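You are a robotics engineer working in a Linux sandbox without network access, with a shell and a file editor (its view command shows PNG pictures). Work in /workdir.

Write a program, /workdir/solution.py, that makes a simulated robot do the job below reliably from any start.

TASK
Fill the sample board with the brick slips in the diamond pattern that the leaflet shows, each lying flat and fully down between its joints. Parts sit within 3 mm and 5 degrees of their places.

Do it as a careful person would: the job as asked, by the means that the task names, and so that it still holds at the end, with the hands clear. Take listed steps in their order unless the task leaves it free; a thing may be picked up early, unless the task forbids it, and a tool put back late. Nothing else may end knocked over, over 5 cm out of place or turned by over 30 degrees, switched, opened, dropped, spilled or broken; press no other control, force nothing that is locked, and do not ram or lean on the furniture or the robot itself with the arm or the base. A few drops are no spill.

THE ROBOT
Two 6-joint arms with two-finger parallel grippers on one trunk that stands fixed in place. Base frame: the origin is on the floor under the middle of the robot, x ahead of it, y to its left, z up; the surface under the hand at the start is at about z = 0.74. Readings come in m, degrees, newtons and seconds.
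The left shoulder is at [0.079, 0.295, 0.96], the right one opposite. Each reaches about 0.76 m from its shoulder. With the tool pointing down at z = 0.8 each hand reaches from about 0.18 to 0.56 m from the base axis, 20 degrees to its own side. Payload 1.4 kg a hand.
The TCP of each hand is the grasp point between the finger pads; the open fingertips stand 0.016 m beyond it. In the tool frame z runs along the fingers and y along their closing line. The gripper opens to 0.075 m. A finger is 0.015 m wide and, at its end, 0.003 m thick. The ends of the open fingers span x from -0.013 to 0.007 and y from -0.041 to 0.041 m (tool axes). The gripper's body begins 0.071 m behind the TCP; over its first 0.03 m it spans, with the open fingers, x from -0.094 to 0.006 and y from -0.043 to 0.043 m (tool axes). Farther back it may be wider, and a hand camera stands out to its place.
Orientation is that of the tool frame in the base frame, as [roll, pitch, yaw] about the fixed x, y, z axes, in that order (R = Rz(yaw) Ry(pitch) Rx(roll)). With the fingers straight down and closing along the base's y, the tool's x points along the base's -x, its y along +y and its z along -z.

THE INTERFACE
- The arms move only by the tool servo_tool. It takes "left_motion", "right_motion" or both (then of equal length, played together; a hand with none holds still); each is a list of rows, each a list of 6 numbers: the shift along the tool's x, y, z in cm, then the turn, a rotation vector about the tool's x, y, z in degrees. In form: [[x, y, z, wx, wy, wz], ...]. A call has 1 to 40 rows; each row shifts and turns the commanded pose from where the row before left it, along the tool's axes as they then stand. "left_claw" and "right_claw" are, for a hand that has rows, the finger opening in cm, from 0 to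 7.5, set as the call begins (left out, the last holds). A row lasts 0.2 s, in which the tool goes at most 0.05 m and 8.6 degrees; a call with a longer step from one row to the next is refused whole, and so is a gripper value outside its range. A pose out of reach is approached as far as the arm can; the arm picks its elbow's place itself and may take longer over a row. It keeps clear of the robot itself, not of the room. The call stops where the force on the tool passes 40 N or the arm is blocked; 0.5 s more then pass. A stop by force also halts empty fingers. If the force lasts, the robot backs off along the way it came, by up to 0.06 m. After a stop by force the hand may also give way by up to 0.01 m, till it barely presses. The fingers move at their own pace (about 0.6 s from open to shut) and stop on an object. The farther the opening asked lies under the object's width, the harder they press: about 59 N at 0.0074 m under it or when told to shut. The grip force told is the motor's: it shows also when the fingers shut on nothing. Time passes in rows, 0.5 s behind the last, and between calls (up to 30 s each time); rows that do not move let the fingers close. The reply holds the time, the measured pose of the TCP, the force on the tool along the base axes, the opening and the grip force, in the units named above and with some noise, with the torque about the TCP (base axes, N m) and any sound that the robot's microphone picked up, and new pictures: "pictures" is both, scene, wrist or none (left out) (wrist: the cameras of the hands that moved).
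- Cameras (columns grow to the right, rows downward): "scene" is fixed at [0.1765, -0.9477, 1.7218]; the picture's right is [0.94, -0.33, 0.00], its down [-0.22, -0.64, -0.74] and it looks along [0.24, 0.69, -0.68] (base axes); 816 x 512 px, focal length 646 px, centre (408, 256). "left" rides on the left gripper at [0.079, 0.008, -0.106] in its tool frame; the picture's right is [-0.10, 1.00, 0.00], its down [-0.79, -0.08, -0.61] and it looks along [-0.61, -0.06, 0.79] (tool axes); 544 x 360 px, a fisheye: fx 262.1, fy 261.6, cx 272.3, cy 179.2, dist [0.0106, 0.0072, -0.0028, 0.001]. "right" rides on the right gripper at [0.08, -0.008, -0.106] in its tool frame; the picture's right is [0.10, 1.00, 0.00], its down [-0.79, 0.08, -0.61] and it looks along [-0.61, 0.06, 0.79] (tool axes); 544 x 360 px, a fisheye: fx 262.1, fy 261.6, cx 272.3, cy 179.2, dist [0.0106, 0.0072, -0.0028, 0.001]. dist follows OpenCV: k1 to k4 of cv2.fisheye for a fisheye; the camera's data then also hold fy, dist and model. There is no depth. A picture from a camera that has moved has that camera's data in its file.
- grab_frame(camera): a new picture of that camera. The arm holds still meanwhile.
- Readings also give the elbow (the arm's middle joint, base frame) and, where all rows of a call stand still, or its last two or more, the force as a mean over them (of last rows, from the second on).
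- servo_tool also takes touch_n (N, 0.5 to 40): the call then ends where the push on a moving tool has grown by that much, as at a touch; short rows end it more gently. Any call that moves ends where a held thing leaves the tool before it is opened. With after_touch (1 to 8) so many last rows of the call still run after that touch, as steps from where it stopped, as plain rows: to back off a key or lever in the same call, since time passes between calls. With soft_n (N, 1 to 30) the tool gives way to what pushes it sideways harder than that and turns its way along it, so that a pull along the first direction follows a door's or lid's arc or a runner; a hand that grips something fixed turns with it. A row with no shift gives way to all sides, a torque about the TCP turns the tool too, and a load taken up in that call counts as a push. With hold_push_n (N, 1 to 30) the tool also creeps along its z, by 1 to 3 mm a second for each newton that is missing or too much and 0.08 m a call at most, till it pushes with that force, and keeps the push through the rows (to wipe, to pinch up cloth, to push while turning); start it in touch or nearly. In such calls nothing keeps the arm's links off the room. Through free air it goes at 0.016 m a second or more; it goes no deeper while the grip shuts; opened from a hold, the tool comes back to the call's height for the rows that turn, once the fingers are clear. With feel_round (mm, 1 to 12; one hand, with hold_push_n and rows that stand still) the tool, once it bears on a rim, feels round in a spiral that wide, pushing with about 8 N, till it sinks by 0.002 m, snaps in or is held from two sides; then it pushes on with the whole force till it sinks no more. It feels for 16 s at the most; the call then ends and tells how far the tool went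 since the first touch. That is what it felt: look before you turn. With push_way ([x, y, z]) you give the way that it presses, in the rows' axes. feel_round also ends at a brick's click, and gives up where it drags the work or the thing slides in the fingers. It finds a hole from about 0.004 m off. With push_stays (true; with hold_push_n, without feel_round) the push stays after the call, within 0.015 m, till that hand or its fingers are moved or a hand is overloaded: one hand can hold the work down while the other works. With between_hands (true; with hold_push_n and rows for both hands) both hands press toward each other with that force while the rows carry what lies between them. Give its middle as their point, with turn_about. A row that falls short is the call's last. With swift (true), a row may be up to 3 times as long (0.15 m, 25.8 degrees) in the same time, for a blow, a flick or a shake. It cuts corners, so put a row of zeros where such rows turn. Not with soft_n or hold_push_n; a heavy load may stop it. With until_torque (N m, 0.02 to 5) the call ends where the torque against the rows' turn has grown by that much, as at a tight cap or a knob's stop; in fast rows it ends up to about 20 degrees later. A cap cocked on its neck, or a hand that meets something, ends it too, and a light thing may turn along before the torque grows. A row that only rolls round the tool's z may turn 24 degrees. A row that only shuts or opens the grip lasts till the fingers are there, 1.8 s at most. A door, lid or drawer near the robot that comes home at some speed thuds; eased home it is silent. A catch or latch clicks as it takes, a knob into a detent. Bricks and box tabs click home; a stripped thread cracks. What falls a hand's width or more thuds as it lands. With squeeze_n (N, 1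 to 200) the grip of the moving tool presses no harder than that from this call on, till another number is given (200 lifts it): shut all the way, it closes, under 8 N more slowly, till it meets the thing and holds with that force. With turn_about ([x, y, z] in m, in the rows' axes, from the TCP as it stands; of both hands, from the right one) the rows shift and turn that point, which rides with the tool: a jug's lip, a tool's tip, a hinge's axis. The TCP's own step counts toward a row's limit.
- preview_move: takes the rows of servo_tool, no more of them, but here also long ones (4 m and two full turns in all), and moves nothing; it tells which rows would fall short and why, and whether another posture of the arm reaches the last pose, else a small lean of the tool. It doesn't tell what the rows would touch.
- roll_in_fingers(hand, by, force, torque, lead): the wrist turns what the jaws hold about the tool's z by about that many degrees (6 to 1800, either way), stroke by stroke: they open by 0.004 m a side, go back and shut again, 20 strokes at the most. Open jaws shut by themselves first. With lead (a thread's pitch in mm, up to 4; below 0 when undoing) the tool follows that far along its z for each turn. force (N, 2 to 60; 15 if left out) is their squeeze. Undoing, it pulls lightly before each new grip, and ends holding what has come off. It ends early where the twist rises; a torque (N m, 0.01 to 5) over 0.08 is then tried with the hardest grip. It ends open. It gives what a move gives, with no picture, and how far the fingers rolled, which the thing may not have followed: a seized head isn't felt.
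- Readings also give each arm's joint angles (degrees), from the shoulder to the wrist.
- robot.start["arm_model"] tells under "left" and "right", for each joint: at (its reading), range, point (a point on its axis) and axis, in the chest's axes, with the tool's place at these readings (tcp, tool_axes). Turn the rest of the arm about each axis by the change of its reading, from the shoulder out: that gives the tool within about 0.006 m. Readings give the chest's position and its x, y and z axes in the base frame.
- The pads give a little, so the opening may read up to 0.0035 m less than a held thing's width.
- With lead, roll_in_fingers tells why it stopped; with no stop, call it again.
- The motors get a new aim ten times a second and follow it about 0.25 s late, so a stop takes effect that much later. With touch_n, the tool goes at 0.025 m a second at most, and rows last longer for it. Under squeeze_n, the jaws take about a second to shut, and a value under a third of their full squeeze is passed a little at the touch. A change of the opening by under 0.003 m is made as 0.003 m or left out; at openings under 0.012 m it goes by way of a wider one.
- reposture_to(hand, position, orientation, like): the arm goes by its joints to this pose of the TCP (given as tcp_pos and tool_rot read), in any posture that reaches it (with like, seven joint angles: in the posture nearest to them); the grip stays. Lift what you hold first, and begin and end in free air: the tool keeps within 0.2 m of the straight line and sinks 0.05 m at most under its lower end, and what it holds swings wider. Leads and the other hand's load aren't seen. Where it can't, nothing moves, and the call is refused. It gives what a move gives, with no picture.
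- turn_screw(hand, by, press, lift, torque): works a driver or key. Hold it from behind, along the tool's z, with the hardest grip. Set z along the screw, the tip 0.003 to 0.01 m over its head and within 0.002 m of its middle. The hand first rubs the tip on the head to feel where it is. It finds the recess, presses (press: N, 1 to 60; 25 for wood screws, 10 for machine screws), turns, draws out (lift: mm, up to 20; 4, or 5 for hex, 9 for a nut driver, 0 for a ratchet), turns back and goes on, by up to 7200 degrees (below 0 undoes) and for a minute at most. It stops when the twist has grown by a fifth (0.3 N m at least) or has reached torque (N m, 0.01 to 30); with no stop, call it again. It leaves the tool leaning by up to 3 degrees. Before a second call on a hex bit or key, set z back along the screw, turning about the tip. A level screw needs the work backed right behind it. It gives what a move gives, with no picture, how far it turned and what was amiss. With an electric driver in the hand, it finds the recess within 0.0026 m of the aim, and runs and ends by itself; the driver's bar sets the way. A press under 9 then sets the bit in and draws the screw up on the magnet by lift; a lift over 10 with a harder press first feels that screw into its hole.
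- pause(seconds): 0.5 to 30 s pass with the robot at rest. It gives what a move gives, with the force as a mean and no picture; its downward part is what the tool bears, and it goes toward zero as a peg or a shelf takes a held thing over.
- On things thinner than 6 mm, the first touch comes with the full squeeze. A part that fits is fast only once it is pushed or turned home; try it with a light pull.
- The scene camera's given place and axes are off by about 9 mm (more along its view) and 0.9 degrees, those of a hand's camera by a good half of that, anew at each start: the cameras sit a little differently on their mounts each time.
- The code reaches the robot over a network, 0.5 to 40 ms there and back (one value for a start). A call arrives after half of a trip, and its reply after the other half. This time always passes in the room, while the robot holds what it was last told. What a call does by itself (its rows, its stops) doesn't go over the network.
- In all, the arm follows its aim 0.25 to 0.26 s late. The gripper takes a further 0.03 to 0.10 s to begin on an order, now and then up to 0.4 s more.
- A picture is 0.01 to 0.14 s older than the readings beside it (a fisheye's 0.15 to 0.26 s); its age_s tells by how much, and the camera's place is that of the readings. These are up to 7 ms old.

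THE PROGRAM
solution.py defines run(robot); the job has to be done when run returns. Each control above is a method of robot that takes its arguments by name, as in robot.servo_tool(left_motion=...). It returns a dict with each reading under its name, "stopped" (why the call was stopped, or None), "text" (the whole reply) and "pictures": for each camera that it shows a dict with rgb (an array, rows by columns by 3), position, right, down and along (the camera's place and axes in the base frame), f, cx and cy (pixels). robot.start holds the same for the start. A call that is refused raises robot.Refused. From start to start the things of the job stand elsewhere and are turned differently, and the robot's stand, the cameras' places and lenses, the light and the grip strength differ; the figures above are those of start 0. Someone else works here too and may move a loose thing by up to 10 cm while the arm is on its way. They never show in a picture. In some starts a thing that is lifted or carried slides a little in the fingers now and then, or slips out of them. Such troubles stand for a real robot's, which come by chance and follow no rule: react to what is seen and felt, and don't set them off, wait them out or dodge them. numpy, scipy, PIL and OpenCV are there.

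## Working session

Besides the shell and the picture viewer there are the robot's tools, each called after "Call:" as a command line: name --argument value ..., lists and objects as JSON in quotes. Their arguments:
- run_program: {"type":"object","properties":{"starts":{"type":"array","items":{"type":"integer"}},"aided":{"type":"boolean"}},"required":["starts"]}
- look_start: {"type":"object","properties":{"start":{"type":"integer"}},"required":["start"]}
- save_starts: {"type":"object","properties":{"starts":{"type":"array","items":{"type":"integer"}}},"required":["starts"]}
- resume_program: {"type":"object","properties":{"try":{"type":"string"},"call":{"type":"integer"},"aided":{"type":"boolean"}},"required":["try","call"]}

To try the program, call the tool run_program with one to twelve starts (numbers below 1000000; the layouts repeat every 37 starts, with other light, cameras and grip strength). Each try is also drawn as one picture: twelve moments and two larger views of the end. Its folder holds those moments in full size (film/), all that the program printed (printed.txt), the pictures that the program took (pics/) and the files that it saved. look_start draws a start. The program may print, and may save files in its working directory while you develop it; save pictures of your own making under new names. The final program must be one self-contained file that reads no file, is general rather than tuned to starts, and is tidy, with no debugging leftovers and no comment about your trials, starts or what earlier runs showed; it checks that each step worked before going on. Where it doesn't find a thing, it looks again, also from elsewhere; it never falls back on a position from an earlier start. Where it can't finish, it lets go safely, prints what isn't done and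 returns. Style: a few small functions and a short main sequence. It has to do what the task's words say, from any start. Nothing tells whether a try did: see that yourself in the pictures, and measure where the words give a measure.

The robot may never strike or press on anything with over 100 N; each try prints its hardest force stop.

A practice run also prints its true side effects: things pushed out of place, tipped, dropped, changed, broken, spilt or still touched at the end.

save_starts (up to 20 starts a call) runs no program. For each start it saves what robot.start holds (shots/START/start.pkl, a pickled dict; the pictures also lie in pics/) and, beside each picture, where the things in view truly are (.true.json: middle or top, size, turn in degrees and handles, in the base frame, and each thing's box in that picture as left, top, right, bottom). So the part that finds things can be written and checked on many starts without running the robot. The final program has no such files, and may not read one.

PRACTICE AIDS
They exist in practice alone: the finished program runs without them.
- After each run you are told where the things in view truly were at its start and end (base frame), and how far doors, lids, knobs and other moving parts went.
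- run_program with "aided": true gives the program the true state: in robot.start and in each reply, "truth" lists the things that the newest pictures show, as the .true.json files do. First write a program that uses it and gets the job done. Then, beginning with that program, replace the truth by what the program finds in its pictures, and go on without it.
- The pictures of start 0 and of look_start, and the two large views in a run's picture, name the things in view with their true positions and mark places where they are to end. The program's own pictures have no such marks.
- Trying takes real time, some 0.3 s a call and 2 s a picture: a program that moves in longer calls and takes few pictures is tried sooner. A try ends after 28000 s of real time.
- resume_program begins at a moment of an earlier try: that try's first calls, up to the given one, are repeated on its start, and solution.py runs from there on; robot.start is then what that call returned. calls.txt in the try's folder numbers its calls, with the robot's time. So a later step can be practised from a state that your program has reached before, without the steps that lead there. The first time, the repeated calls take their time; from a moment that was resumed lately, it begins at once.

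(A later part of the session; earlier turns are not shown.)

```bash
cd /workdir && cat src/h_job.py
```

```text
# ---------------------------------------------------------------- the job

PARK, PARK_YAW = (0.24, 0.55, 0.95), 150
NUDGE = 0.012                               # a slip this near its pocket is slid into it


class Job:
    """What is known of the board and the slips, and the skills that change it."""

    def __init__(self, robot):
        self.arms = [Arm(robot, side) for side in ("left", "right")]
        self.pockets = sorted(leaflet_pockets(), key=lambda pocket: (pocket.course, abs(pocket.middle[1])))
        # The loose slips, those in the last picture, and those that don't show from where the hand starts for them.
        self.loose, self.fresh, self.hidden = [], [], []
        self.working = None

    def slips(self):
        return self.loose + seated(self.pockets)

    def unfilled(self):
        return [pocket for pocket in self.pockets if not pocket.filled]

    def arms_by_turn(self):
        return sorted(self.arms, key=lambda arm: arm is not self.working)

    def headroom(self):
        """The height at which things pass safely over all slips."""
        return max([0.01] + [face_points(slip, 0)[:, 2].max() for slip in self.loose]) + 0.018

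    def use(self, arm):
        """Take the other arm out of this one's way."""
        other, self.working = self.working, arm
        if other not in (None, arm):
            park = invert(other.board()) @ downward(np.multiply(PARK, (1, other.sign, 1)), other.sign * PARK_YAW)
            other.travel([park], self.headroom() + 0.02)
            self.fresh = []

    def visit(self, arm, hand, opening=0.075):
        """Bring an empty hand to a pose."""
        self.use(arm)
        return arm.travel([hand], self.headroom() + 0.01, claw=opening)

    def track(self, arm, view):
        """Correct the arm's errors by the board in its picture, if that is seen well; gives the camera's pose."""
        fit = fit_board(view, invert(arm.camera()), arm.board_doubt(), self.pockets, self.loose)
        trace("board", support(fit), len(fit.found), m6(arm.camera() @ fit.pose))
        if support(fit) > 0.62 and fit.found.sum() > 50:
            arm.learn(fit)
        return arm.camera()

    def find_board(self, arm):
        """Find the board, and learn the arm's errors by seeing it from several sides."""
        for place in ((-0.02, 0.04, 0.16), (0.06, 0.0, 0.19), (-0.08, 0.1, 0.19)):
            self.visit(arm, downward(np.multiply(place, (1, arm.sign, 1)), arm.sign * 90))
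            fingers_seen, view = arm.fit_fingers(), arm.view()
            fits = [fit_board(view, guess, doubt_of(6, 2.5), self.pockets, [])
                    for guess in board_guesses(view, arm.camera(), self.pockets)]
            fit = max(fits, key=lambda fit: fit.found.sum())
            trace("first", fingers_seen, support(fit), len(fit.found))
            if fingers_seen and support(fit) > 0.75 and fit.found.sum() > 150:
                arm.learn(fit)
                arm.balance = white_balance(view, arm.camera(), self.pockets)
                break
        else:
            return False
        for place, yaw in (((-0.04, 0.03, 0.1), 180), ((0, 0.16, 0.1), 100)):
            self.visit(arm, downward(np.multiply(place, (1, arm.sign, 1)), arm.sign * yaw))
            self.track(arm, arm.view())
        return True

    def scan(self, arm, strays=False):
        """Bring the list of loose slips up to date by a new picture."""
        view = arm.view()
        camera, colours = self.track(arm, view), colour_maps(view)
        for pocket in self.unfilled():
            home = Slip(pocket.kind, pocket.seat)
            if colour_share(view, colours, camera, home) > 0.6 and lies_home(view, camera, pocket, seated(self.pockets)):
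                pocket.filled = True
                self.loose = [slip for slip in self.loose if not overlap(slip, home)]
        strays = strays or any(on_board(slip) for slip in self.loose)
        self.fresh = find_slips(view, camera, seated(self.pockets), strays)
        self.loose = self.fresh + [slip for slip in self.loose if not any(overlap(slip, new) for new in self.fresh)
                                   and colour_share(view, colours, camera, slip) > -0.2]
        trace("scan", len(self.loose), [(s.kind, *m6(s.pose).round().astype(int).tolist()) for s in self.fresh])

    def gaze(self, arm, point, distance=0.25, strays=True):
        """Look for slips round a point, if the arm can get a view of it."""
        hand = best_gaze(arm, np.array(point), distance)
        if hand is not None:
            self.visit(arm, hand, 0)
            self.scan(arm, strays)

    def search(self):
        """Look over the whole of the table that the arms reach."""
        trace("SEARCH")
        for arm in self.arms_by_turn():
            for x, y in itertools.product((-0.1, 0.05, 0.2), (0.08, 0.26, 0.44)):
                self.gaze(arm, (x, arm.sign * y, TABLE), strays=y < 0.3)

    def choose(self, pocket):
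        """The next move toward filling a pocket, or None."""
        slips, choices = self.slips(), []
        for slip in self.loose:
            if slip.kind == pocket.kind:
                sighted = any(slip is new for new in self.fresh)
                choices.append((-2 * slip.pose[0, 3] - 3 * on_board(slip) - 0.3 * sighted, slip))
        if not choices:
            return None
        for _, slip in choices:
            way = (pocket.middle - slip.pose[:3, 3]) * (1, 1, 0)
            if np.linalg.norm(way) < NUDGE and abs(slip.pose[1, 0]) > np.cos(6 * DEG) and pocket.nudges < 3:
                cost, move = cheapest([best_slide(arm, slip, way, fingertip_holds(arm, slip)) for arm in self.arms_by_turn()])
                trace("CHOSE nudge", cost, way * 1000)
                if cost < np.inf:
                    return move
        best = cheapest([best_carry(arm, choices, pocket.seat, slips) for arm in self.arms_by_turn()])
        for extra, target in ((2.5, pocket.seat), (4, LABEL)):
            for arm in self.arms if extra < best[0] else ():
                off_label = [choice for choice in choices if np.linalg.norm(choice[1].pose[:2, 3]) > 0.02]
                if target is LABEL and off_label:
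                    cost, move = best_carry(arm, off_label, LABEL, slips)
                    best = cheapest([best, (extra + cost, move)])
                reach = min(cost + best_setting(arm, held, target)[0] for cost, held in grips(pocket.kind)[:10])
                for _, slip in off_label:
                    if extra + reach < best[0] and arm.sign * slip.pose[1, 3] > 0:
                        cost, move = best_fetch(arm, slip, slips)
                        best = cheapest([best, (extra + reach + cost + 2 * (target is LABEL), move)])
        trace("CHOSE", pocket.kind, pocket.course, best[0], best[1] and (type(best[1]).__name__, getattr(best[1], "target", 0) is LABEL, best[1].arm.side, m6(best[1].slip.pose)))
        return best[1] if best[0] < np.inf else None

    def sighted(self, move):
        """Whether the move's slip has just been seen by its arm and, if possible, from where the move begins."""
        return (move.arm is self.working and any(move.slip is slip for slip in self.fresh)
                and (isinstance(move, Slide) or at_start(move) or any(overlap(move.slip, slip) for slip in self.hidden)))

    def sight(self, move):
        """Look at the move's slip from where the move begins or, if it does not show there, from aside."""
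        if isinstance(move, Carry):
            self.visit(move.arm, shifted(move.hand, EZ * HOVER), move.opening)
            self.scan(move.arm)
            if any(overlap(move.slip, slip) for slip in self.fresh):
                return
            self.hidden.append(move.slip)
        trace("ASIDE")
        self.take_off_list(move.slip)
        self.gaze(move.arm, move.slip.pose[:3, 3], 0.22)

    def take_off_list(self, slip):
        self.loose, self.fresh = [other for other in self.loose if other is not slip], []

    def regard(self, arm, held):
        """How the slip lies in the hand by a new picture, or None if it is gone; also tracks the board."""
        view = arm.view()
        if abs(arm.opening - span(held)) > 0.004:
            trace("GONE")
            return None
        guess, turn = Slip(held.kind, arm.hand() @ held.pose), np.kron(np.eye(2), held.pose[:3, :3])
        fit, slid = (fit_slip(view, arm.camera(), guess, turn.T @ doubt_of(*spread) @ turn)[1]
                     for spread in (((3, 1, 1.5), (3, 2, 1)), ((10, 1, 5), (3, 12, 1))))
        if support(slid) > support(fit) + 0.1:
            fit = slid
        trace("held", fit is slid, support(fit), len(fit.found), m6(invert(held.pose) @ arm.mount @ fit.pose))
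        view.cover([apply(fit.pose, corners(SIZE[held.kind]))])
        self.track(arm, view)
        return Slip(held.kind, arm.mount @ fit.pose) if support(fit) > 0.6 else held

    def pick(self, move):
        """Take the slip and lift it; gives how it lies in the hand, or None."""
        arm = move.arm
        if not at_start(move):
            self.visit(arm, shifted(move.hand, EZ * HOVER), move.opening)
        arm.go(shifted(move.hand, EZ * 0.03), claw=move.opening, step=0.02)
        if arm.close_in(move.hand, [0.024, 0.019], 0.002) and arm.go(move.hand, free=False) and arm.miss(move.hand) < 0.004:
            arm.claw(0)
            trace("width", arm.opening, arm.reply[arm.side + "_grip_force"])
            if abs(arm.opening - span(move.held)) < 0.004:
                self.take_off_list(move.slip)
                arm.rise()
                return self.regard(arm, move.held)
            arm.claw(move.opening)
        trace("NOPICK")
        return None

    def set_down(self, arm, held, target):
        """Lower the held slip onto its target, again if it catches on a joint; tells whether it is still held."""
        _, hand = best_setting(arm, held, target)
        if hand is None:
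            trace("NOSETTING")
            return False
        goal = hand @ held.pose
        trace("setting", m6(invert(target) @ goal), m6(held.pose))
        load = apply(held.pose, corners(SIZE[held.kind]))
        over = shifted(hand, EZ * (self.headroom() - apply(hand, load)[:, 2].min()))
        start = arm.hand()[:3, 3]
        round_laid = start[0] > over[0, 3] and abs(start[1]) > 0.22
        way = [shifted(over, EY * (np.sign(start[1]) * 0.24 - over[1, 3]))] * int(round_laid) + [over]
        if not arm.travel(way, self.headroom(), [load]):
            return False
        for attempt in range(3):
            for heights, within in (([0.026, 0.021, 0.018], 0.003), ([0.015, 0.013], 0.0009)):
                held = self.regard(arm, held)
                if held is None:
                    return False
                hand = goal @ invert(held.pose)
                arm.close_in(hand, heights, within)
            trace("off", m6(invert(goal) @ arm.hand() @ held.pose))
            rest = shifted(hand, EZ * max(0, -apply(hand, hand_points(span(held)))[:, 2].min()))
            arm.go(shifted(rest, -EZ * 0.004), step=0.004, free=False)
            load = apply(held.pose, corners(SIZE[held.kind]))
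            short = (apply(arm.hand(), load) - apply(rest, load))[:, 2].max()
            trace("DOWN", short * 1000, attempt)
            if short < 0.004 or attempt == 2:
                return True
            arm.go(shifted(hand, EZ * 0.03))

    def carry(self, move, pocket):
        arm = move.arm
        held = self.pick(move)
        done = held is not None and self.set_down(arm, held, move.target)
        if not done and arm.opening > 0.01 and held is not None:
            arm.travel([shifted(move.hand, EZ * HOVER)], self.headroom() + 0.02)
            arm.go(shifted(move.hand, EZ * 0.004), free=False)
        arm.claw(span(move.held) + 0.007)
        arm.rise()
        if done and move.target is pocket.seat:
            pocket.filled = True
            pocket.filled = pocket in self.confirm(arm, [pocket])

    def slide(self, move, pocket):
        """Press on a slip with the shut fingertips and drag it."""
        arm = move.arm
        self.visit(arm, shifted(move.hand, EZ * HOVER), 0)
        arm.go(shifted(move.hand, EZ * 0.02), step=0.02)
        if arm.close_in(move.hand, [0.012], 0.002):
            arm.drag(move.hand, move.way + 0.008 * unit(move.way))
        arm.rise()
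        pocket.nudges += np.linalg.norm(move.way) < NUDGE

    def confirm(self, arm, pockets):
        """Those of the pockets that a new picture shows to be rightly filled."""
        view = arm.view()
        camera = self.track(arm, view)
        return [pocket for pocket in pockets if lies_home(view, camera, pocket, seated(self.pockets))]

    def count(self, kind):
        return sum(slip.kind == kind for slip in self.slips())

    def make(self, move, pocket):
        """Make a move; unless it filled the pocket, look back along its way till the slip is found again."""
        count = self.count(pocket.kind)
        (self.carry if isinstance(move, Carry) else self.slide)(move, pocket)
        self.take_off_list(move.slip)
        start, end = move.slip.pose[:2, 3], move.arm.hand()[:2, 3]
        for share, distance in ((1, 0.24), (0.65, 0.27), (0.3, 0.25), (0, 0.3)):
            if self.count(pocket.kind) < count:
                self.gaze(move.arm, (*(start + share * (end - start)), 0), distance)

    def fill(self, pocket):
        """Make moves till the pocket is filled, searching once if none can be made."""
        searched = False
        for _ in range(20):
            move = None if pocket.filled else self.choose(pocket)
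            if move is None and (searched or pocket.filled):
                return
            if move is None:
                searched = True
                self.search()
            elif not self.sighted(move):
                self.sight(move)
            else:
                self.make(move, pocket)

    def inspect(self):
        """Look at all filled pockets again; those that pass in no view count as unfilled."""
        trace("INSPECT")
        doubted = [pocket for pocket in self.pockets if pocket.filled]
        for arm in self.arms_by_turn():
            for pocket in [pocket for pocket in doubted if arm.sign * pocket.middle[1] > -0.06]:
                hand = best_gaze(arm, pocket.middle, 0.22) if pocket in doubted else None
                if hand is not None:
                    self.visit(arm, hand, 0)
                    passed = self.confirm(arm, doubted)
                    doubted = [other for other in doubted if other not in passed]
        for pocket in doubted:
            pocket.filled = False
        for pocket in doubted:
            trace("DOUBTED", pocket.kind, pocket.course, pocket.middle[1])
            self.gaze(self.arms[int(pocket.middle[1] < 0)], pocket.middle)


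def run(robot):
    job = Job(robot)
    for arm in job.arms:
        arm.reposture([PARK[0], arm.sign * PARK[1], PARK[2]], [180, 0, arm.sign * PARK_YAW])
    for arm in job.arms[::-1]:
        if not job.find_board(arm):
            print("Not done: the sample board was not found.")
            return
        for x in (-0.1, 0.02, 0.14):
            job.gaze(arm, (x, arm.sign * 0.39, TABLE), 0.33, strays=False)
    for _ in range(3):
        for pocket in job.unfilled():
            job.fill(pocket)
        job.inspect()
        if not job.unfilled():
            break
    job.use(None)
    for pocket in job.unfilled():
        print(f"Not done: no {pocket.kind} slip lies at y = {pocket.middle[1]:.3f} m in course {pocket.course + 1}.")
```

```bash
cd /workdir && cat src/a_geom.py src/b_view.py src/c_models.py
```

```text
import itertools
from collections import namedtuple

import cv2
import numpy as np

DEG = np.pi / 180
EX, EY, EZ = np.eye(3)


# ---------------------------------------------------------------- poses

def frame(shift=(0, 0, 0), turn=(0, 0, 0)):
    """The 4 x 4 pose with this place and this rotation vector."""
    pose = np.eye(4)
    pose[:3, :3] = cv2.Rodrigues(np.array(turn, float))[0]
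    pose[:3, 3] = shift
    return pose


def from_axes(axes, place):
    """The pose whose x, y and z axes lie nearest to the three given."""
    u, _, v = np.linalg.svd(np.array(axes, float).T)
    pose = frame(place)
    pose[:3, :3] = u @ v
    return pose


def invert(pose):
    back = np.eye(4)
    back[:3, :3] = pose[:3, :3].T
    back[:3, 3] = -pose[:3, 3] @ pose[:3, :3]
    return back


def apply(pose, points):
    return np.asarray(points) @ pose[:3, :3].T + pose[:3, 3]


def twist(pose):
    """Shift and rotation vector of a pose, as six numbers."""
    r = pose[:3, :3]
    axis = np.array([r[2, 1] - r[1, 2], r[0, 2] - r[2, 0], r[1, 0] - r[0, 1]]) / 2
    sine = np.linalg.norm(axis)
    return np.r_[pose[:3, 3], axis * np.arctan2(sine, (np.trace(r) - 1) / 2) / max(sine, 1e-12)]


def twisted(six):
    return frame(six[:3], six[3:])


def doubt_of(shifts, turns):
    """The covariance of a pose with these standard deviations, in mm and degrees."""
    return np.diag(np.r_[np.broadcast_to(shifts, 3) / 1000, np.broadcast_to(turns, 3) * DEG] ** 2)


def shifted(pose, shift):
    return frame(shift) @ pose


def heading(pose):
    return np.arctan2(pose[1, 0], pose[0, 0])


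def unit(vectors):
    return vectors / (np.linalg.norm(vectors, axis=-1, keepdims=True) + 1e-12)


def corners(half):
    return np.array(list(itertools.product((-1, 1), repeat=3))) * half


# ---------------------------------------------------------------- pictures and edge fitting

# Points on edges, the way along each, and the way across it: to its brighter side or, where it has a hue,
# to the side that shows this hue. A crease shows it on both sides.
Edges = namedtuple("Edges", "points along across hue crease")
# A fitted pose, its covariance, and which of the edge points were found in the picture.
Fit = namedtuple("Fit", "pose cov found edges")


def edges_of(rows):
    return Edges(*(np.concatenate(part) for part in zip(np.zeros((5, 0, 3)), *rows)))


def edge(points, along, across, hue=0, crease=False):
    return Edges(*np.broadcast_arrays(points, along, across, hue, crease))


def some(edges, keep):
    return Edges(*(part[keep] for part in edges))


def sample(image, pixels):
    """The image at fractional pixels, of shape (m, n, 2)."""
    pixels = pixels.astype(np.float32)
    return cv2.remap(image, pixels[..., 0], pixels[..., 1], cv2.INTER_LINEAR)


class View:
    """A picture of a hand's fisheye camera."""

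    def __init__(self, picture, balance=1.0):
        self.lens = picture
        self.image = cv2.GaussianBlur((picture["rgb"] * balance).astype(np.float32), (0, 0), 0.7)
        self.read_pose = from_axes([picture[k] for k in ("right", "down", "along")], picture["position"])
        rows, columns = self.image.shape[:2]
        v, u = np.mgrid[:rows, :columns]
        self.usable = ((np.hypot(u - picture["cx"], v - picture["cy"]) < 0.505 * columns)
                       & (u > 2) & (v > 2) & (u < columns - 3) & (v < rows - 3))

    def project(self, points):
        """Pixels of points given in the camera's frame."""
        lens = self.lens
        radius = np.hypot(points[..., 0], points[..., 1]) + 1e-12
        angle = np.arctan2(radius, points[..., 2])
        scale = angle * np.polyval(np.r_[lens["dist"][::-1], 1], angle ** 2) / radius
        return np.stack([lens["f"] * points[..., 0] * scale + lens["cx"],
                         lens["fy"] * points[..., 1] * scale + lens["cy"]], -1)

    def lookup(self, image, points):
        """The image's values where these points of the camera's frame are seen."""
        pixels = np.rint(self.project(points)).astype(int)
        return image[np.clip(pixels[..., 1], 0, len(image) - 1), np.clip(pixels[..., 0], 0, image.shape[1] - 1)]

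    def rectify(self, image, camera, xs, ys, z):
        """The image laid onto a level grid, as seen by a camera at this pose."""
        grid = np.stack(np.broadcast_arrays(xs[:, None], ys, z), -1)
        return sample(image, self.project(apply(invert(camera), grid).astype(np.float32)))

    def sees(self, points):
        return self.lookup(self.usable, points)

    def cover(self, solids, margin=3):
        """Rule out the pixels that show these convex solids, each given by its corners."""
        mask = np.zeros(self.usable.shape, np.uint8)
        for solid in solids:
            cv2.fillConvexPoly(mask, cv2.convexHull(np.rint(self.project(solid)).astype(np.int32)), 1)
        self.usable = self.usable & (cv2.dilate(mask, np.ones((2 * margin + 1,) * 2, np.uint8)) == 0)

    def contrasts(self, pose, edges, reach):
        """Contrast across each edge in half pixels up to `reach`, and the pixels per change of pose."""
        pixels = self.project(apply(pose, edges.points))
        slopes = np.stack([self.project(apply(pose, edges.points + 1e-5 * e)) - pixels for e in np.eye(3)], 1) / 1e-5
        along = unit(np.einsum("nk,nkc->nc", edges.along, slopes))
        across = along[:, ::-1] * (-1, 1)
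        gain = np.einsum("nkc,nc->nk", slopes, across)
        side = np.where((gain * edges.across).sum(1) < 0, -1, 1)[:, None]
        across, gain = across * side, gain * side
        steps = np.arange(-2 * reach - 4, 2 * reach + 5) / 2
        line = pixels[:, None] + across[:, None] * steps[:, None]
        profile = sum(sample(self.image, line + along[:, None] * s) for s in (-1.5, 0, 1.5)) / 3
        grey, hue = profile.mean(2), np.einsum("nsc,nc->ns", profile, edges.hue)
        brighter, more_hue = grey[:, 5:-3] - grey[:, 3:-5], hue[:, 5:-3] - hue[:, 3:-5]
        hued = np.clip(hue / (grey + 10) / 0.13 - 0.2, 0, 1)
        outline = more_hue + 0.13 * np.linalg.norm(edges.hue, axis=1, keepdims=True) * np.abs(brighter)
        step = np.where(edges.crease[:, :1], np.abs(brighter) * hued[:, :-8], outline)
        contrast = np.where(edges.hue.any(1)[:, None], step * hued[:, 8:], brighter)
        level = grey.mean(1)[:, None] + 30
        return contrast / level, np.hstack([gain, np.cross(edges.points, gain)])


def search_pose(view, pose, edges, doubt):
    """The change of pose, drawn from ever narrower clouds, that lays most edges on contrast."""
    rng, spread = np.random.default_rng(0), np.linalg.cholesky(doubt)
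    blur = np.linalg.norm(view.contrasts(pose, edges, 1)[1] @ spread, axis=1)
    reach = int(np.clip(3 * np.percentile(blur, 80), 4, 40))
    contrast, gain = view.contrasts(pose, edges, reach)
    strength, gain = np.tanh(contrast / 0.1).astype(np.float32), gain @ spread
    best = np.zeros((1, 6))
    for width in (1, 0.6, 0.35, 0.2, 0.1, 0.05):
        blurred = cv2.GaussianBlur(strength, (0, 0), sigmaX=max(0.5, 0.25 * width * reach), sigmaY=0.01)
        cloud = np.vstack([best, best[rng.integers(len(best), size=800)] + rng.normal(size=(800, 6)) * width])
        at = np.clip(np.rint(2 * (cloud @ gain.T + reach)).astype(int), 0, 4 * reach)
        score = blurred[np.arange(len(gain)), at].mean(1) - 0.002 * (cloud ** 2).sum(1)
        best = cloud[np.argsort(-score)[:12]]
    return spread @ best[0]


def edge_offsets(view, pose, edges, reach):
    """How many pixels from its expected place each edge is seen, and whether it is seen at all."""
    contrast, gain = view.contrasts(pose, edges, reach)
    peak = np.argmax(contrast[:, 1:-1], 1) + 1
    before, top, after = (contrast[np.arange(len(peak)), peak + k] for k in (-1, 0, 1))
    offset = (peak + 0.5 * (before - after) / np.minimum(before - 2 * top + after, -1e-9)) / 2 - reach
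    return offset, (top > 0.02) & (top >= before) & (top >= after), gain


def align(view, pose, visible_edges, doubt):
    """Fit a model's pose in the camera's frame; `doubt` is the covariance of `pose` along the model's axes."""
    guess, edges, prior = pose, visible_edges(pose), np.linalg.inv(doubt)
    if len(edges.points) >= 12:
        pose = pose @ twisted(search_pose(view, pose, edges, doubt))
        edges = visible_edges(pose)
    if len(edges.points) < 12:
        return Fit(guess, doubt, np.zeros(len(edges.points), bool), edges)
    for reach in (4, 3, 3, 2, 2, 2):
        offset, found, gain = edge_offsets(view, pose, edges, reach)
        drift, change = twist(invert(guess) @ pose), np.zeros(6)
        for _ in range(5):
            weight = found / (1 + ((offset - gain @ change) / (0.25 * reach)) ** 2)
            information = gain.T @ (gain * weight[:, None]) + prior
            change = np.linalg.solve(information, gain.T @ (offset * weight) - prior @ drift)
        pose = pose @ twisted(change)
    return Fit(pose, np.linalg.inv(information), found & (np.abs(offset - gain @ change) < 1), edges)


def support(fit):
    return fit.found.mean() if len(fit.found) else 0.0


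def behind_boxes(eye, points, boxes):
    """Which points are hidden from `eye` by boxes, each given as (pose, half size)."""
    hidden = np.zeros(len(points), bool)
    for pose, half in boxes:
        start = apply(invert(pose), eye)
        ray = apply(invert(pose), points) - start + 1e-12
        low, high = (-half - start) / ray, (half - start) / ray
        enter, leave = np.minimum(low, high).max(1), np.maximum(low, high).min(1)
        hidden |= (enter < leave) & (enter < 1) & (leave > 0)
    return hidden


# ---------------------------------------------------------------- the hand's shape (tool frame)

TIP = 0.016
FINGER_Z = np.array([13.3, 11.3, 5.3, -2.7, -12.7, -22.7, -37.7, -52.7, -66.7]) * 1e-3
FINGER_THICK = np.array([2.5, 2.75, 3.7, 5.0, 6.5, 10.1, 16.1, 22.0, 25.0]) * 1e-3
FINGER_FRONT = np.array([6.8, 6.9, 7.0, 7.2, 7.3, 7.5, 7.8, 8.1, 8.4]) * 1e-3
FINGER_BACK = np.array([-4.5, -4.9, -11.9, -19.6, -27.9, -36.0, -48.0, -60.0, -71.0]) * 1e-3
PAD_RELIEF = -0.0004 + 0.04 * (FINGER_Z[0] - FINGER_Z)


def finger_sections(opening, side):
    """The four corners of a finger at each height, from its tip to its root."""
    inner, outer = side * (opening / 2 + PAD_RELIEF), side * (opening / 2 + FINGER_THICK)
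    return np.stack([np.c_[x, y, FINGER_Z] for x, y in (
        (FINGER_FRONT, outer), (FINGER_BACK, inner), (FINGER_FRONT, inner), (FINGER_BACK, outer))], 1)


def hand_solids(opening):
    solids = [corners((0.052, 0.0125, 0.02)) + (-0.043, y, -0.0837) for y in np.linspace(-0.055, 0.055, 6)]
    for side in (-1, 1):
        sections = finger_sections(opening, side)
        solids += [np.vstack(pair) for pair in zip(sections, sections[1:])]
    return solids


def hand_points(opening):
    """Points that mark out the fingers, the gripper's body and the camera."""
    fingers = np.vstack([finger_sections(opening, side) for side in (-1, 1)]).reshape(-1, 3) + EZ * (TIP - FINGER_Z[0])
    body = itertools.product(np.linspace(-0.094, 0.008, 4), np.linspace(-0.066, 0.066, 5), (-0.066, -0.101))
    return np.vstack([fingers, list(body), corners(0.02) + (0.087, 0, -0.115)])


def finger_outline(opening):
    """The edges at which the fingers stand dark against the table, seen from the hand's camera."""
    rows = []
    for side in (-1, 1):
        sections = finger_sections(opening, side)
        for corner, last, bright in ((0, -0.0507, side * EY), (1, -0.0267, -side * EY)):
            heights = np.arange(0.0093, last, -0.002)
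            line = np.stack([np.interp(-heights, -FINGER_Z, c) for c in sections[:, corner].T], 1)
            rows.append(edge(line, unit(np.gradient(line, axis=0)), bright))
        tip = np.linspace(sections[0, 0], sections[0, 2], 5)[1:-1]
        rows += [edge(tip, EY, EX + EZ)] * 2
    return edges_of(rows)


# ---------------------------------------------------------------- the board and the slips
# The board's frame lies at the middle of the label, level with the joints' tops, x away from the robot.
# A slip's frame lies at its middle, x along its course, z through its face.

COURSE, STRETCH = 0.060, 0.110
JOINT_TOP, JOINT_FOOT = 0.0025, 0.0045      # half widths of a joint, above and below its chamfer
CHAMFER, POCKET_DEPTH = 0.003, 0.010
FULL, HALF = np.array([0.050, 0.025, 0.010]), np.array([0.0225, 0.025, 0.010])
BEVEL = 0.00025
SIZE = {"red": FULL, "yellow": FULL, "grey": FULL, "half": HALF}
# A slip's tint against the board's (log of red over green, and of green over blue), how far that may stray,
# and a blend of red, green and blue that is high on the slip and nought on the board.
TINT = {"red": (0.64, 0.18), "half": (0.64, 0.18), "yellow": (0.18, 0.52), "grey": (-0.02, -0.18)}
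TINT_SPREAD = {"red": 0.33, "half": 0.33, "yellow": 0.22, "grey": 0.115}
HUE = {"red": (1, -0.5, -0.5), "half": (1, -0.5, -0.5), "yellow": (0.5, 0.3, -0.8), "grey": (-1.2, -1.2, 2.4)}
LEAFLET = (("red", "yellow", "red"),
           ("half", "grey", "grey", "half"),
           ("grey", None, "grey"),
           ("half", "grey", "grey", "half"),
           ("red", "yellow", "red"))


class Pocket:
    """A place between the joints, and the kind of slip that belongs in it."""

    def __init__(self, kind, course, x, y):
        self.kind, self.course = kind, course
        self.middle = np.array([x, y, 0.0])
        self.cell = SIZE[kind][1::-1] + 0.005
        self.seat = frame((x, y, SIZE[kind][2] - POCKET_DEPTH), (0, 0, 90 * DEG))
        self.filled, self.nudges = False, 0


def leaflet_pockets():
    pockets = []
    for course, kinds in enumerate(LEAFLET):
        y = 1.5 * STRETCH
        for kind in kinds:
            length = STRETCH / 2 if kind == "half" else STRETCH
            if kind:
                pockets.append(Pocket(kind, course, (2 - course) * COURSE, y - length / 2))
            y -= length
    return pockets


def pocket_edges(view, pose, pocket):
    """The edges of an empty pocket's walls that the camera can tell apart."""
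    eye, rows = invert(pose)[:3, 3], []
    for axis, sign in itertools.product((0, 1), (-1, 1)):
        out, along = sign * np.eye(3)[axis], np.eye(3)[1 - axis]
        span = pocket.cell[1 - axis] - 0.009
        centre = pocket.middle + out * pocket.cell[axis] + np.linspace(-span, span, int(span / 0.0035))[:, None] * along
        lines = [centre - out * JOINT_TOP, centre - out * JOINT_FOOT - EZ * CHAMFER,
                 centre - out * JOINT_FOOT - EZ * POCKET_DEPTH]
        distance = np.linalg.norm(centre - eye, axis=1)
        sight = unit(centre - eye)
        lean = np.arctan2(sight @ out, -sight[:, 2])
        pixels = view.lens["f"] / distance
        chamfer = pixels * ((JOINT_FOOT - JOINT_TOP) * np.cos(lean) + CHAMFER * np.sin(lean))
        wall = pixels * (POCKET_DEPTH - CHAMFER) * np.sin(lean)
        rows += [edge(lines[0][(wall < 0.7) | (chamfer > 3.5)], along, out),
                 edge(lines[1][(wall > 3) & (chamfer > 3.5)], along, out),
                 edge(lines[2][wall > 3], along, -out)]
    edges = edges_of(rows)
    mouth = edges.points + (eye - edges.points) * (-edges.points[:, 2:] / (eye[2] - edges.points[:, 2:]))
    return some(edges, (np.abs(mouth - pocket.middle)[:, :2] < pocket.cell - JOINT_TOP + 1e-4).all(1))


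def slip_edges(view, pose, kind, step=0.004):
    """The edges of a slip that face the camera and that it can tell apart."""
    eye, half, rows = invert(pose)[:3, 3], SIZE[kind] - BEVEL, []
    for axis, i, j in ((0, 1, 2), (1, 0, 2), (2, 0, 1)):
        span = half[axis] - 0.003
        for si, sj in itertools.product((-1, 1), repeat=2):
            points = np.zeros((int((span + 0.026) / step), 3))
            points[:, axis], points[:, i], points[:, j] = np.linspace(-span, span, len(points)), si * half[i], sj * half[j]
            sight = np.array([si * eye[i] - half[i], sj * eye[j] - half[j]])
            widths = 2 * half[[j, i]] * sight / np.hypot(*sight) * view.lens["f"] / np.linalg.norm(eye)
            if widths.max() > 2.5:
                inward = -si * np.eye(3)[i] - sj * np.eye(3)[j]
                rows.append(edge(points, np.eye(3)[axis], inward, HUE[kind], widths.min() > 2.5))
    return edges_of(rows)


def in_sight(view, pose, edges, boxes=()):
    """The edges that neither the hand nor boxes hide; the boxes are given in the model's frame."""
    keep = view.sees(apply(pose, edges.points))
    return some(edges, keep & ~behind_boxes(invert(pose)[:3, 3], edges.points, boxes))
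```

```bash
cd /workdir && cat src/d_chain.py src/e_finding.py; cat exp/rec.py exp/drop.py mkr.py ed.py
```

```text
# ---------------------------------------------------------------- the arms

JOINTS = [0, 1, 3, 4, 5, 6]


class Chain:
    """An arm's kinematics as its readings have it."""

    def __init__(self, start, side):
        model = start["arm_model"][side]
        chest = from_axes(start["chest axes"], start["chest position"])
        self.zero = np.radians(model["at"])[JOINTS]
        self.limits = np.radians(model["range"])[JOINTS].T
        self.points = apply(chest, model["point"])[JOINTS]
        self.axes = unit(np.array(model["axis"])[JOINTS] @ chest[:3, :3].T)
        self.home = chest @ from_axes(model["tool_axes"], model["tcp"])
        self.spins = np.zeros((6, 4, 4))
        self.spins[:, :3, :3] = np.cross(np.eye(3), self.axes[:, None])
        self.spins[:, :3, 3] = np.cross(self.points, self.axes)

    def links(self, joints):
        angles = (joints - self.zero)[:, None, None]
        turns = np.eye(4) + np.sin(angles) * self.spins + (1 - np.cos(angles)) * self.spins @ self.spins
        return np.array(list(itertools.accumulate(turns, np.matmul)))

    def tool(self, joints):
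        return self.links(joints)[-1] @ self.home

    def jacobian(self, joints):
        """The tool's twist, in its own axes, for a turn of each joint."""
        links = self.links(joints)
        links = invert(links[-1] @ self.home) @ links
        axes = np.einsum("nij,nj->ni", links[:, :3, :3], self.axes)
        points = np.einsum("nij,nj->ni", links[:, :3, :3], self.points) + links[:, :3, 3]
        return np.vstack([np.cross(points, axes).T, axes.T])

    def solve(self, pose, joints=None):
        """The joint angles, elbow up, that give this pose; None if there are none."""
        if joints is None:
            out = complex(*(apply(pose, -0.16 * EZ) - self.points[0])[:2])
            swing, roll = self.axes[0, 2] * np.angle([out, -out / complex(*pose[:2, 0])])
            joints = np.r_[swing, np.radians([40, 80, 50, 90]), roll]
        for _ in range(20):
            miss = twist(invert(self.tool(joints)) @ pose)
            if np.abs(miss).max() < 1e-6:
                return joints
            slopes = self.jacobian(joints)
            step = np.linalg.solve(slopes.T @ slopes + 1e-8 * np.eye(6), slopes.T @ miss)
            joints = joints + step * min(1, 0.4 / np.abs(step).max())
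        return None

    def rows(self, start, end, step):
        """Rows for servo_tool that take the joints evenly from start to end, by at most `step` a row."""
        for count in itertools.count(1):
            poses = [self.tool(joints) for joints in np.linspace(start, end, count + 1)]
            rows = np.array([twist(invert(a) @ b) for a, b in zip(poses, poses[1:])])
            if np.linalg.norm(rows[:, :3], axis=1).max() < step and np.linalg.norm(rows[:, 3:], axis=1).max() < 8.4 * DEG:
                return (rows * np.repeat([100, 1 / DEG], 3)).tolist()


def pose_at(position, orientation):
    roll, pitch, yaw = np.radians(orientation)
    return frame(position, EZ * yaw) @ frame(turn=EY * pitch) @ frame(turn=EX * roll)


def read_pose(reply, side):
    return pose_at(reply[side + "_tcp_pos"], reply[side + "_tool_rot"])


# ---------------------------------------------------------------- finding the board and the slips

TABLE = -0.022                              # the table's height in the board's frame
BOARD_BOX = (frame(EZ * TABLE), np.array([0.165, 0.18, -TABLE]))
GRID = 0.003
Slip = namedtuple("Slip", "kind pose")


def white_balance(view, camera, pockets):
    """The gains of red, green and blue that make the floors of the pockets grey."""
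    floors = apply(invert(camera), [pocket.middle - EZ * POCKET_DEPTH for pocket in pockets])
    colours = view.lookup(cv2.blur(view.image, (7, 7)), floors[view.sees(floors)])
    return np.median(colours.mean(1, keepdims=True) / colours, 0)


def colour_maps(view):
    """For each kind, an image that is 1 where its colour shows, -1 where not, and 0 where nothing is seen."""
    logs = np.log(cv2.GaussianBlur(view.image, (0, 0), 0.8) + 4)
    tints = logs[..., :2] - logs[..., 1:]
    return {kind: (np.clip(2.3 - 2.3 * np.linalg.norm(tints - tint, axis=2) / TINT_SPREAD[kind], -1, 1)
                   * view.usable).astype(np.float32) for kind, tint in TINT.items()}


def turned_grid(reach, yaw):
    """The coordinates of a square of grid cells, in axes that are turned by `yaw`."""
    steps = GRID * np.arange(-int(reach / GRID), int(reach / GRID) + 1)
    return np.stack(np.meshgrid(steps, steps, indexing="ij"), -1) @ frame(turn=EZ * yaw)[:2, :2]


def ridges(image):
    return cv2.GaussianBlur(image, (0, 0), 0.8) - cv2.GaussianBlur(image, (0, 0), 2.5)


def joint_pattern(pockets, yaw):
    cells = turned_grid(0.21, yaw)
    inside = (np.abs(cells) < (2.5 * COURSE + JOINT_TOP, 1.5 * STRETCH + JOINT_TOP)).all(2)
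    for pocket in pockets:
        inside &= (np.abs(cells - pocket.middle[:2]) > pocket.cell - JOINT_TOP).any(2)
    return ridges(inside.astype(np.float32))


def board_guesses(view, camera, pockets):
    """Likely poses of the board in the camera's frame, for a camera that may be tipped unknowingly."""
    xs = ys = np.arange(-0.39, 0.39, GRID)
    patterns = {yaw: joint_pattern(pockets, yaw) for yaw in np.radians(np.arange(-18, 19, 3))}
    relief, guesses = np.log(view.image.mean(2) + 10), []
    for tip in itertools.product(np.radians([-7, -3.5, 0, 3.5, 7]), repeat=2):
        tipped = frame(camera[:3, 3], tip + (0,)) @ shifted(camera, -camera[:3, 3])
        level = np.clip(ridges(view.rectify(relief, tipped, xs, ys, 0)), -0.1, 0.1)
        level *= cv2.erode(view.rectify(view.usable.astype(np.uint8), tipped, xs, ys, 0), np.ones((5, 5)))
        for yaw, pattern in patterns.items():
            _, score, _, (j, i) = cv2.minMaxLoc(cv2.filter2D(level, -1, pattern, borderType=cv2.BORDER_CONSTANT))
            guesses.append((score, invert(tipped) @ frame((xs[i], ys[j], 0), EZ * yaw)))
    return [pose for _, pose in sorted(guesses, key=lambda guess: -guess[0])[:4]]


def slip_boxes(slips, margin=-0.0005):
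    return [(slip.pose, SIZE[slip.kind] + margin) for slip in slips]


def seated(pockets):
    return [Slip(pocket.kind, pocket.seat) for pocket in pockets if pocket.filled]


def fit_board(view, pose, doubt, pockets, loose):
    """Fit the board by its empty pockets and the slips that sit in the others."""
    def visible_edges(pose):
        rows = [pocket_edges(view, pose, pocket) for pocket in pockets if not pocket.filled]
        for slip in seated(pockets):
            edges = slip_edges(view, pose @ slip.pose, slip.kind, 0.007)
            turn = slip.pose[:3, :3].T
            edges = Edges(apply(slip.pose, edges.points), edges.along @ turn, edges.across @ turn, *edges[3:])
            rows.append(some(edges, edges.points[:, 2] > 0.008))
        return in_sight(view, pose, edges_of(rows), slip_boxes(seated(pockets) + loose))

    first = align(view, pose, visible_edges, doubt)
    return align(view, first.pose, visible_edges, doubt_of(2, 0.7))


def fit_slip(view, camera, slip, doubt, others=()):
    """Fit a slip whose pose in the board's frame is roughly known; gives the slip and the fit."""
    def visible_edges(pose):
        boxes = [(invert(camera @ pose) @ box, half) for box, half in slip_boxes(others) + [BOARD_BOX]]
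        return in_sight(view, pose, slip_edges(view, pose, slip.kind), boxes)

    fit = align(view, invert(camera) @ slip.pose, visible_edges, doubt)
    return Slip(slip.kind, camera @ fit.pose), fit


def face_points(slip, inset=0.004):
    """Points spread over a slip's face, in the board's frame."""
    x, y, z = SIZE[slip.kind] - (inset, inset, 0)
    return apply(slip.pose, list(itertools.product(np.linspace(-x, x, 9), np.linspace(-y, y, 5), [z])))


def colour_share(view, colours, camera, slip):
    """From 1 if the slip's whole face shows its colour to -1 if it shows another; 0 if it is hidden."""
    return view.lookup(colours[slip.kind], apply(invert(camera), face_points(slip))).mean()


def share_shown(view, camera, slip, distance=0.44):
    """How much of a slip and its surround is in the picture; 0 if the camera is too far or too low."""
    sight = camera[:3, 3] - slip.pose[:3, 3]
    shown = view.sees(apply(invert(camera), face_points(slip, -0.004)))
    return shown.mean() * (np.linalg.norm(sight) < distance and unit(sight)[2] > 0.5)


def sides_seen(fit):
    """On how many of a slip's four sides edges were found; 0 if too many of all its edges were not."""
    level = fit.edges.along[:, 2] == 0
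    sides = [fit.found & level & (fit.edges.across[:, axis] == sign) for axis in (0, 1) for sign in (-1, 1)]
    return sum(side.sum() >= 4 for side in sides) * (support(fit) > 0.58)


def evenness(view, camera, slip):
    """The share of a slip's face that is as bright at the rim as a little farther in."""
    rim, inner = (view.lookup(view.image, apply(invert(camera), face_points(slip, inset))).sum(1) + 10
                  for inset in (0.002, 0.009))
    return (np.abs(np.log(rim / inner)) < 0.15).mean()


def footprint_pattern(kind, yaw):
    outside = (np.abs(turned_grid(0.066, yaw)) - SIZE[kind][:2]).max(2)
    inside, ring = outside < -0.001, (outside > 0.001) & (outside < 0.008)
    return (inside / inside.sum() - 0.5 * ring / ring.sum()).astype(np.float32)


def slip_guesses(view, colours, camera, floor):
    """Slips that would explain the colours if they lay flat at this height, with a score for each."""
    xs, ys = (camera[axis, 3] + np.arange(-0.33, 0.33, GRID) for axis in (0, 1))
    yaws = np.radians(np.arange(0, 180, 7.5))
    for kind, half in SIZE.items():
        ground = np.minimum(*(view.rectify(colours[kind], camera, xs, ys, floor + z) for z in (0.012, 2 * half[2])))
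        scores = np.array([cv2.filter2D(ground, -1, footprint_pattern(kind, yaw)) for yaw in yaws])
        best = scores.max(0)
        for i, j in np.argwhere((best > 0.6) & (best == cv2.dilate(best, np.ones((11, 11))))):
            guess = Slip(kind, frame((xs[i], ys[j], floor + half[2]), EZ * yaws[scores[:, i, j].argmax()]))
            yield best[i, j], guess
            if kind == "half":
                yield best[i, j], Slip(kind, guess.pose @ frame(turn=EZ * 90 * DEG))


def touches(points, boxes):
    return any((np.abs(apply(invert(pose), points)) < half).all(1).any() for pose, half in boxes)


def overlap(one, other):
    """Whether two slips would take up the same room."""
    return any(touches(face_points(a, 0.012) - 0.01 * a.pose[:3, 2], slip_boxes([b]))
               for a, b in ((one, other), (other, one)))


def on_board(slip):
    return (np.abs(face_points(slip, 0)[:, :2]) < BOARD_BOX[1][:2]).all(1).any()


def lies_home(view, camera, pocket, slips):
    """Whether the right slip is seen to lie flat and fully down in a pocket."""
    home, others = Slip(pocket.kind, pocket.seat), [slip for slip in slips if slip.pose is not pocket.seat]
    if share_shown(view, camera, home, 0.28) < 0.7:
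        return False
    (slip, fit), (tipped, tipped_fit) = (fit_slip(view, camera, home, doubt, others)
                                         for doubt in (doubt_of(0.5, 0.4), doubt_of(4, (8, 5, 3))))
    if support(tipped_fit) > support(fit) + 0.04:
        slip, fit = tipped, tipped_fit
    off = face_points(slip, 0) - face_points(home, 0)
    trace("CHECK", pocket.kind, pocket.course, pocket.middle[1], sides_seen(fit), support(fit), fit is tipped_fit, np.abs(off[:, :2]).max() * 1000, off[:, 2].max() * 1000)
    return sides_seen(fit) == 4 and np.abs(off[:, :2]).max() < 0.003 and off[:, 2].max() < 0.006


def find_slips(view, camera, placed, strays):
    """The loose slips in good view: those flat on the table and, if asked, strays that lie anyhow on the board."""
    colours, found = colour_maps(view), []
    searches = [(TABLE, doubt_of((4, 4, 1.5), (0.6, 0.6, 6)))]
    searches += [(floor, doubt_of(5, (12, 7, 6))) for floor in (-0.008, 0.004) if strays]
    for floor, doubt in searches:
        for score, guess in slip_guesses(view, colours, camera, floor):
            sides, shown = (3, 0.6) if floor == TABLE and (guess.kind != "half" or score > 1.35) else (4, 0.8)
            if share_shown(view, camera, guess) < shown or not (floor == TABLE or on_board(guess)):
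                continue
            slip, fit = fit_slip(view, camera, guess, doubt, placed)
            if sides_seen(fit) >= sides:
                score += 2 * support(fit) + 2 * evenness(view, camera, slip) + 0.004 * fit.found.sum()
                found.append((score + 0.1 * (floor == TABLE), slip))
    slips = []
    for _, slip in sorted(found, key=lambda pair: -pair[0]):
        face = face_points(slip, 0.008)
        beyond = face + 0.2 * (face - camera[:3, 3])
        rivals = slips + [other for other in placed if TINT[other.kind] == TINT[slip.kind]]
        hidden = behind_boxes(camera[:3, 3], beyond, slip_boxes(rivals)).mean()
        if hidden < 0.6 and not any(overlap(slip, other) for other in slips):
            slips.append(slip)
    return slips

import pickle as _pk
np.set_printoptions(precision=1,suppress=True,linewidth=200,sign=' ')
_T=[];_LOG=[]
def m6(T):
    t=twist(T);return np.r_[t[:3]*1e3,t[3:]/DEG]
def trace(*a):
    _T.append('%3d '%len(_LOG)+' '.join('%.3f'%x if isinstance(x,float) else str(x) for x in a))
class _Rec:
    def __init__(s,r):s._r=r;s.start=r.start;s.Refused=r.Refused;_LOG.append(('start',{},s._slim(r.start)))
    def _slim(s,r):
        r=dict(r);r['pictures']={c:{k:v for k,v in p.items() if k!='rgb'} for c,p in (r.get('pictures') or {}).items()};return r
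    def __getattr__(s,n):
        def f(**k):
            try:r=getattr(s._r,n)(**k)
            except s._r.Refused as e:_LOG.append((n,k,{'refused':str(e)}));raise
            _LOG.append((n,k,s._slim(r)));return r
        return f
_run=run
def run(robot):
    import time;t0=time.process_time()
    try:_run(_Rec(robot))
    finally:
        trace('cpu',time.process_time()-t0)
        _pk.dump(_LOG,open('log.pkl','wb'));open('trace.txt','w').write('\n'.join(_T)+'\n')
_ST=[];_track=Job.track
def _tr(self,arm,view):
    pre=dict(cam0=arm.camera(),doubt=arm.board_doubt())
    ok=_track(self,arm,view);import sys;fr=sys._getframe(1)
    _ST.append(dict(pre,i=len(_LOG),side=arm.side,cam=arm.camera(),mount=arm.mount,opening=arm.opening,balance=arm.balance,filled=[p.filled for p in self.pockets],loose=[tuple(s) for s in self.loose],who=fr.f_code.co_name,board=arm.board(),errors=arm.errors,
       held=tuple(fr.f_locals['held']) if 'held' in fr.f_locals else None,pocket=self.pockets.index(fr.f_locals['pocket']) if 'pocket' in fr.f_locals else None))
    return ok
Job.track=_tr
_run2=run
def run(robot):
    try:_run2(robot)
    finally:_pk.dump(_ST,open('st.pkl','wb'))

_rng=np.random.default_rng(SEED);_travel=Arm.travel;_servo=Arm.servo;_D=dict(on=False,n=0,last=False)
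def _tv(self,hands,lowest,load=(),**k):
    _D['on']=bool(len(load)) and _D['n']<NDROP and _rng.random()<(.4 if _D['last'] else PDROP)
    if len(load):_D['last']=_D['on']
    return _travel(self,hands,lowest,load,**k)
def _sv(self,rows,claw=None):
    if not _D['on']:return _servo(self,rows,claw)
    _D['on']=False;_D['n']+=1
    P=[self.hand()]
    for r in rows:P.append(P[-1]@frame(np.array(r[:3])/100,np.radians(r[3:])))
    want=_rng.uniform(.1,.24);k=[i for i,p in enumerate(P) if abs(p[1,3])<want]
    k=max(2,min(len(rows)-3,k[0] if k else len(rows)-4))
    _servo(self,rows[:k]);trace('DROP',m6(self.hand())[:3]);_servo(self,rows[k:k+1],.075)
    self.aim=self.joints;self.in_step=False
    return False
Arm.travel=_tv;Arm.servo=_sv
_carry=Job.carry
def _cr(self,move,pocket):
    _sd=self.set_down
    def sd(arm,held,target):
        ok=_sd(arm,held,target)
        if not ok and arm.opening>.07:arm.rise();arm.claw(0)
        return ok
    self.set_down=sd
    try:_carry(self,move,pocket)
    finally:del self.set_down
Job.carry=_cr
"mkr.py run idx exp.py : solution.py that restores the job's state as of log index idx and calls exp(job,robot)"
import sys,base64,zlib,subprocess
subprocess.run('./build.sh')
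from dbg import *
p,i,e=sys.argv[1],int(sys.argv[2]),sys.argv[3]
S=states(p);L=pickle.load(open(rundir(p)+'/log.pkl','rb'));st=dict(L[0][2]);st.pop('truth',None)
arms={side:{k:[s for s in S if s['side']==side and s['i']<=i][-1][k] for k in('errors','mount','balance')} for side in('left','right')}
nxt=[s for s in S if s['i']>i][0];last=[s for s in S if s['i']<=i][-1]
blob=base64.b64encode(zlib.compress(pickle.dumps((st,arms,nxt['filled'],nxt['loose'],last['side'])))).decode()
open('solution.py','w').write(open('lib.py').read()+'''
def run(robot):
    import pickle,base64,zlib
    st,arms,filled,loose,side=pickle.loads(zlib.decompress(base64.b64decode("%s")))
    for p in st['pictures'].values():p['rgb']=np.zeros((360,544,3),np.uint8)
    now=robot.start;robot.start=st;job=Job(robot)
    for a in job.arms:
        vars(a).update(arms[a.side]);a.lasting=a.errors.copy();a.doubt=a.doubt*.02;a.note(now);a.aim=a.joints;a.in_step=False
        if a.side==side:job.working=a
    for p,f in zip(job.pockets,filled):p.filled=f
    job.loose=[Slip(*s) for s in loose]
    exp(job,robot)
'''%blob+open(e).read()+open('exp/rec.py').read())
def sub(path,*pairs):
    s=open('/workdir/src/'+path).read()
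    for a,b in zip(pairs[::2],pairs[1::2]):
        assert s.count(a)==1,(path,a,s.count(a))
        s=s.replace(a,b)
    open('/workdir/src/'+path,'w').write(s)
```

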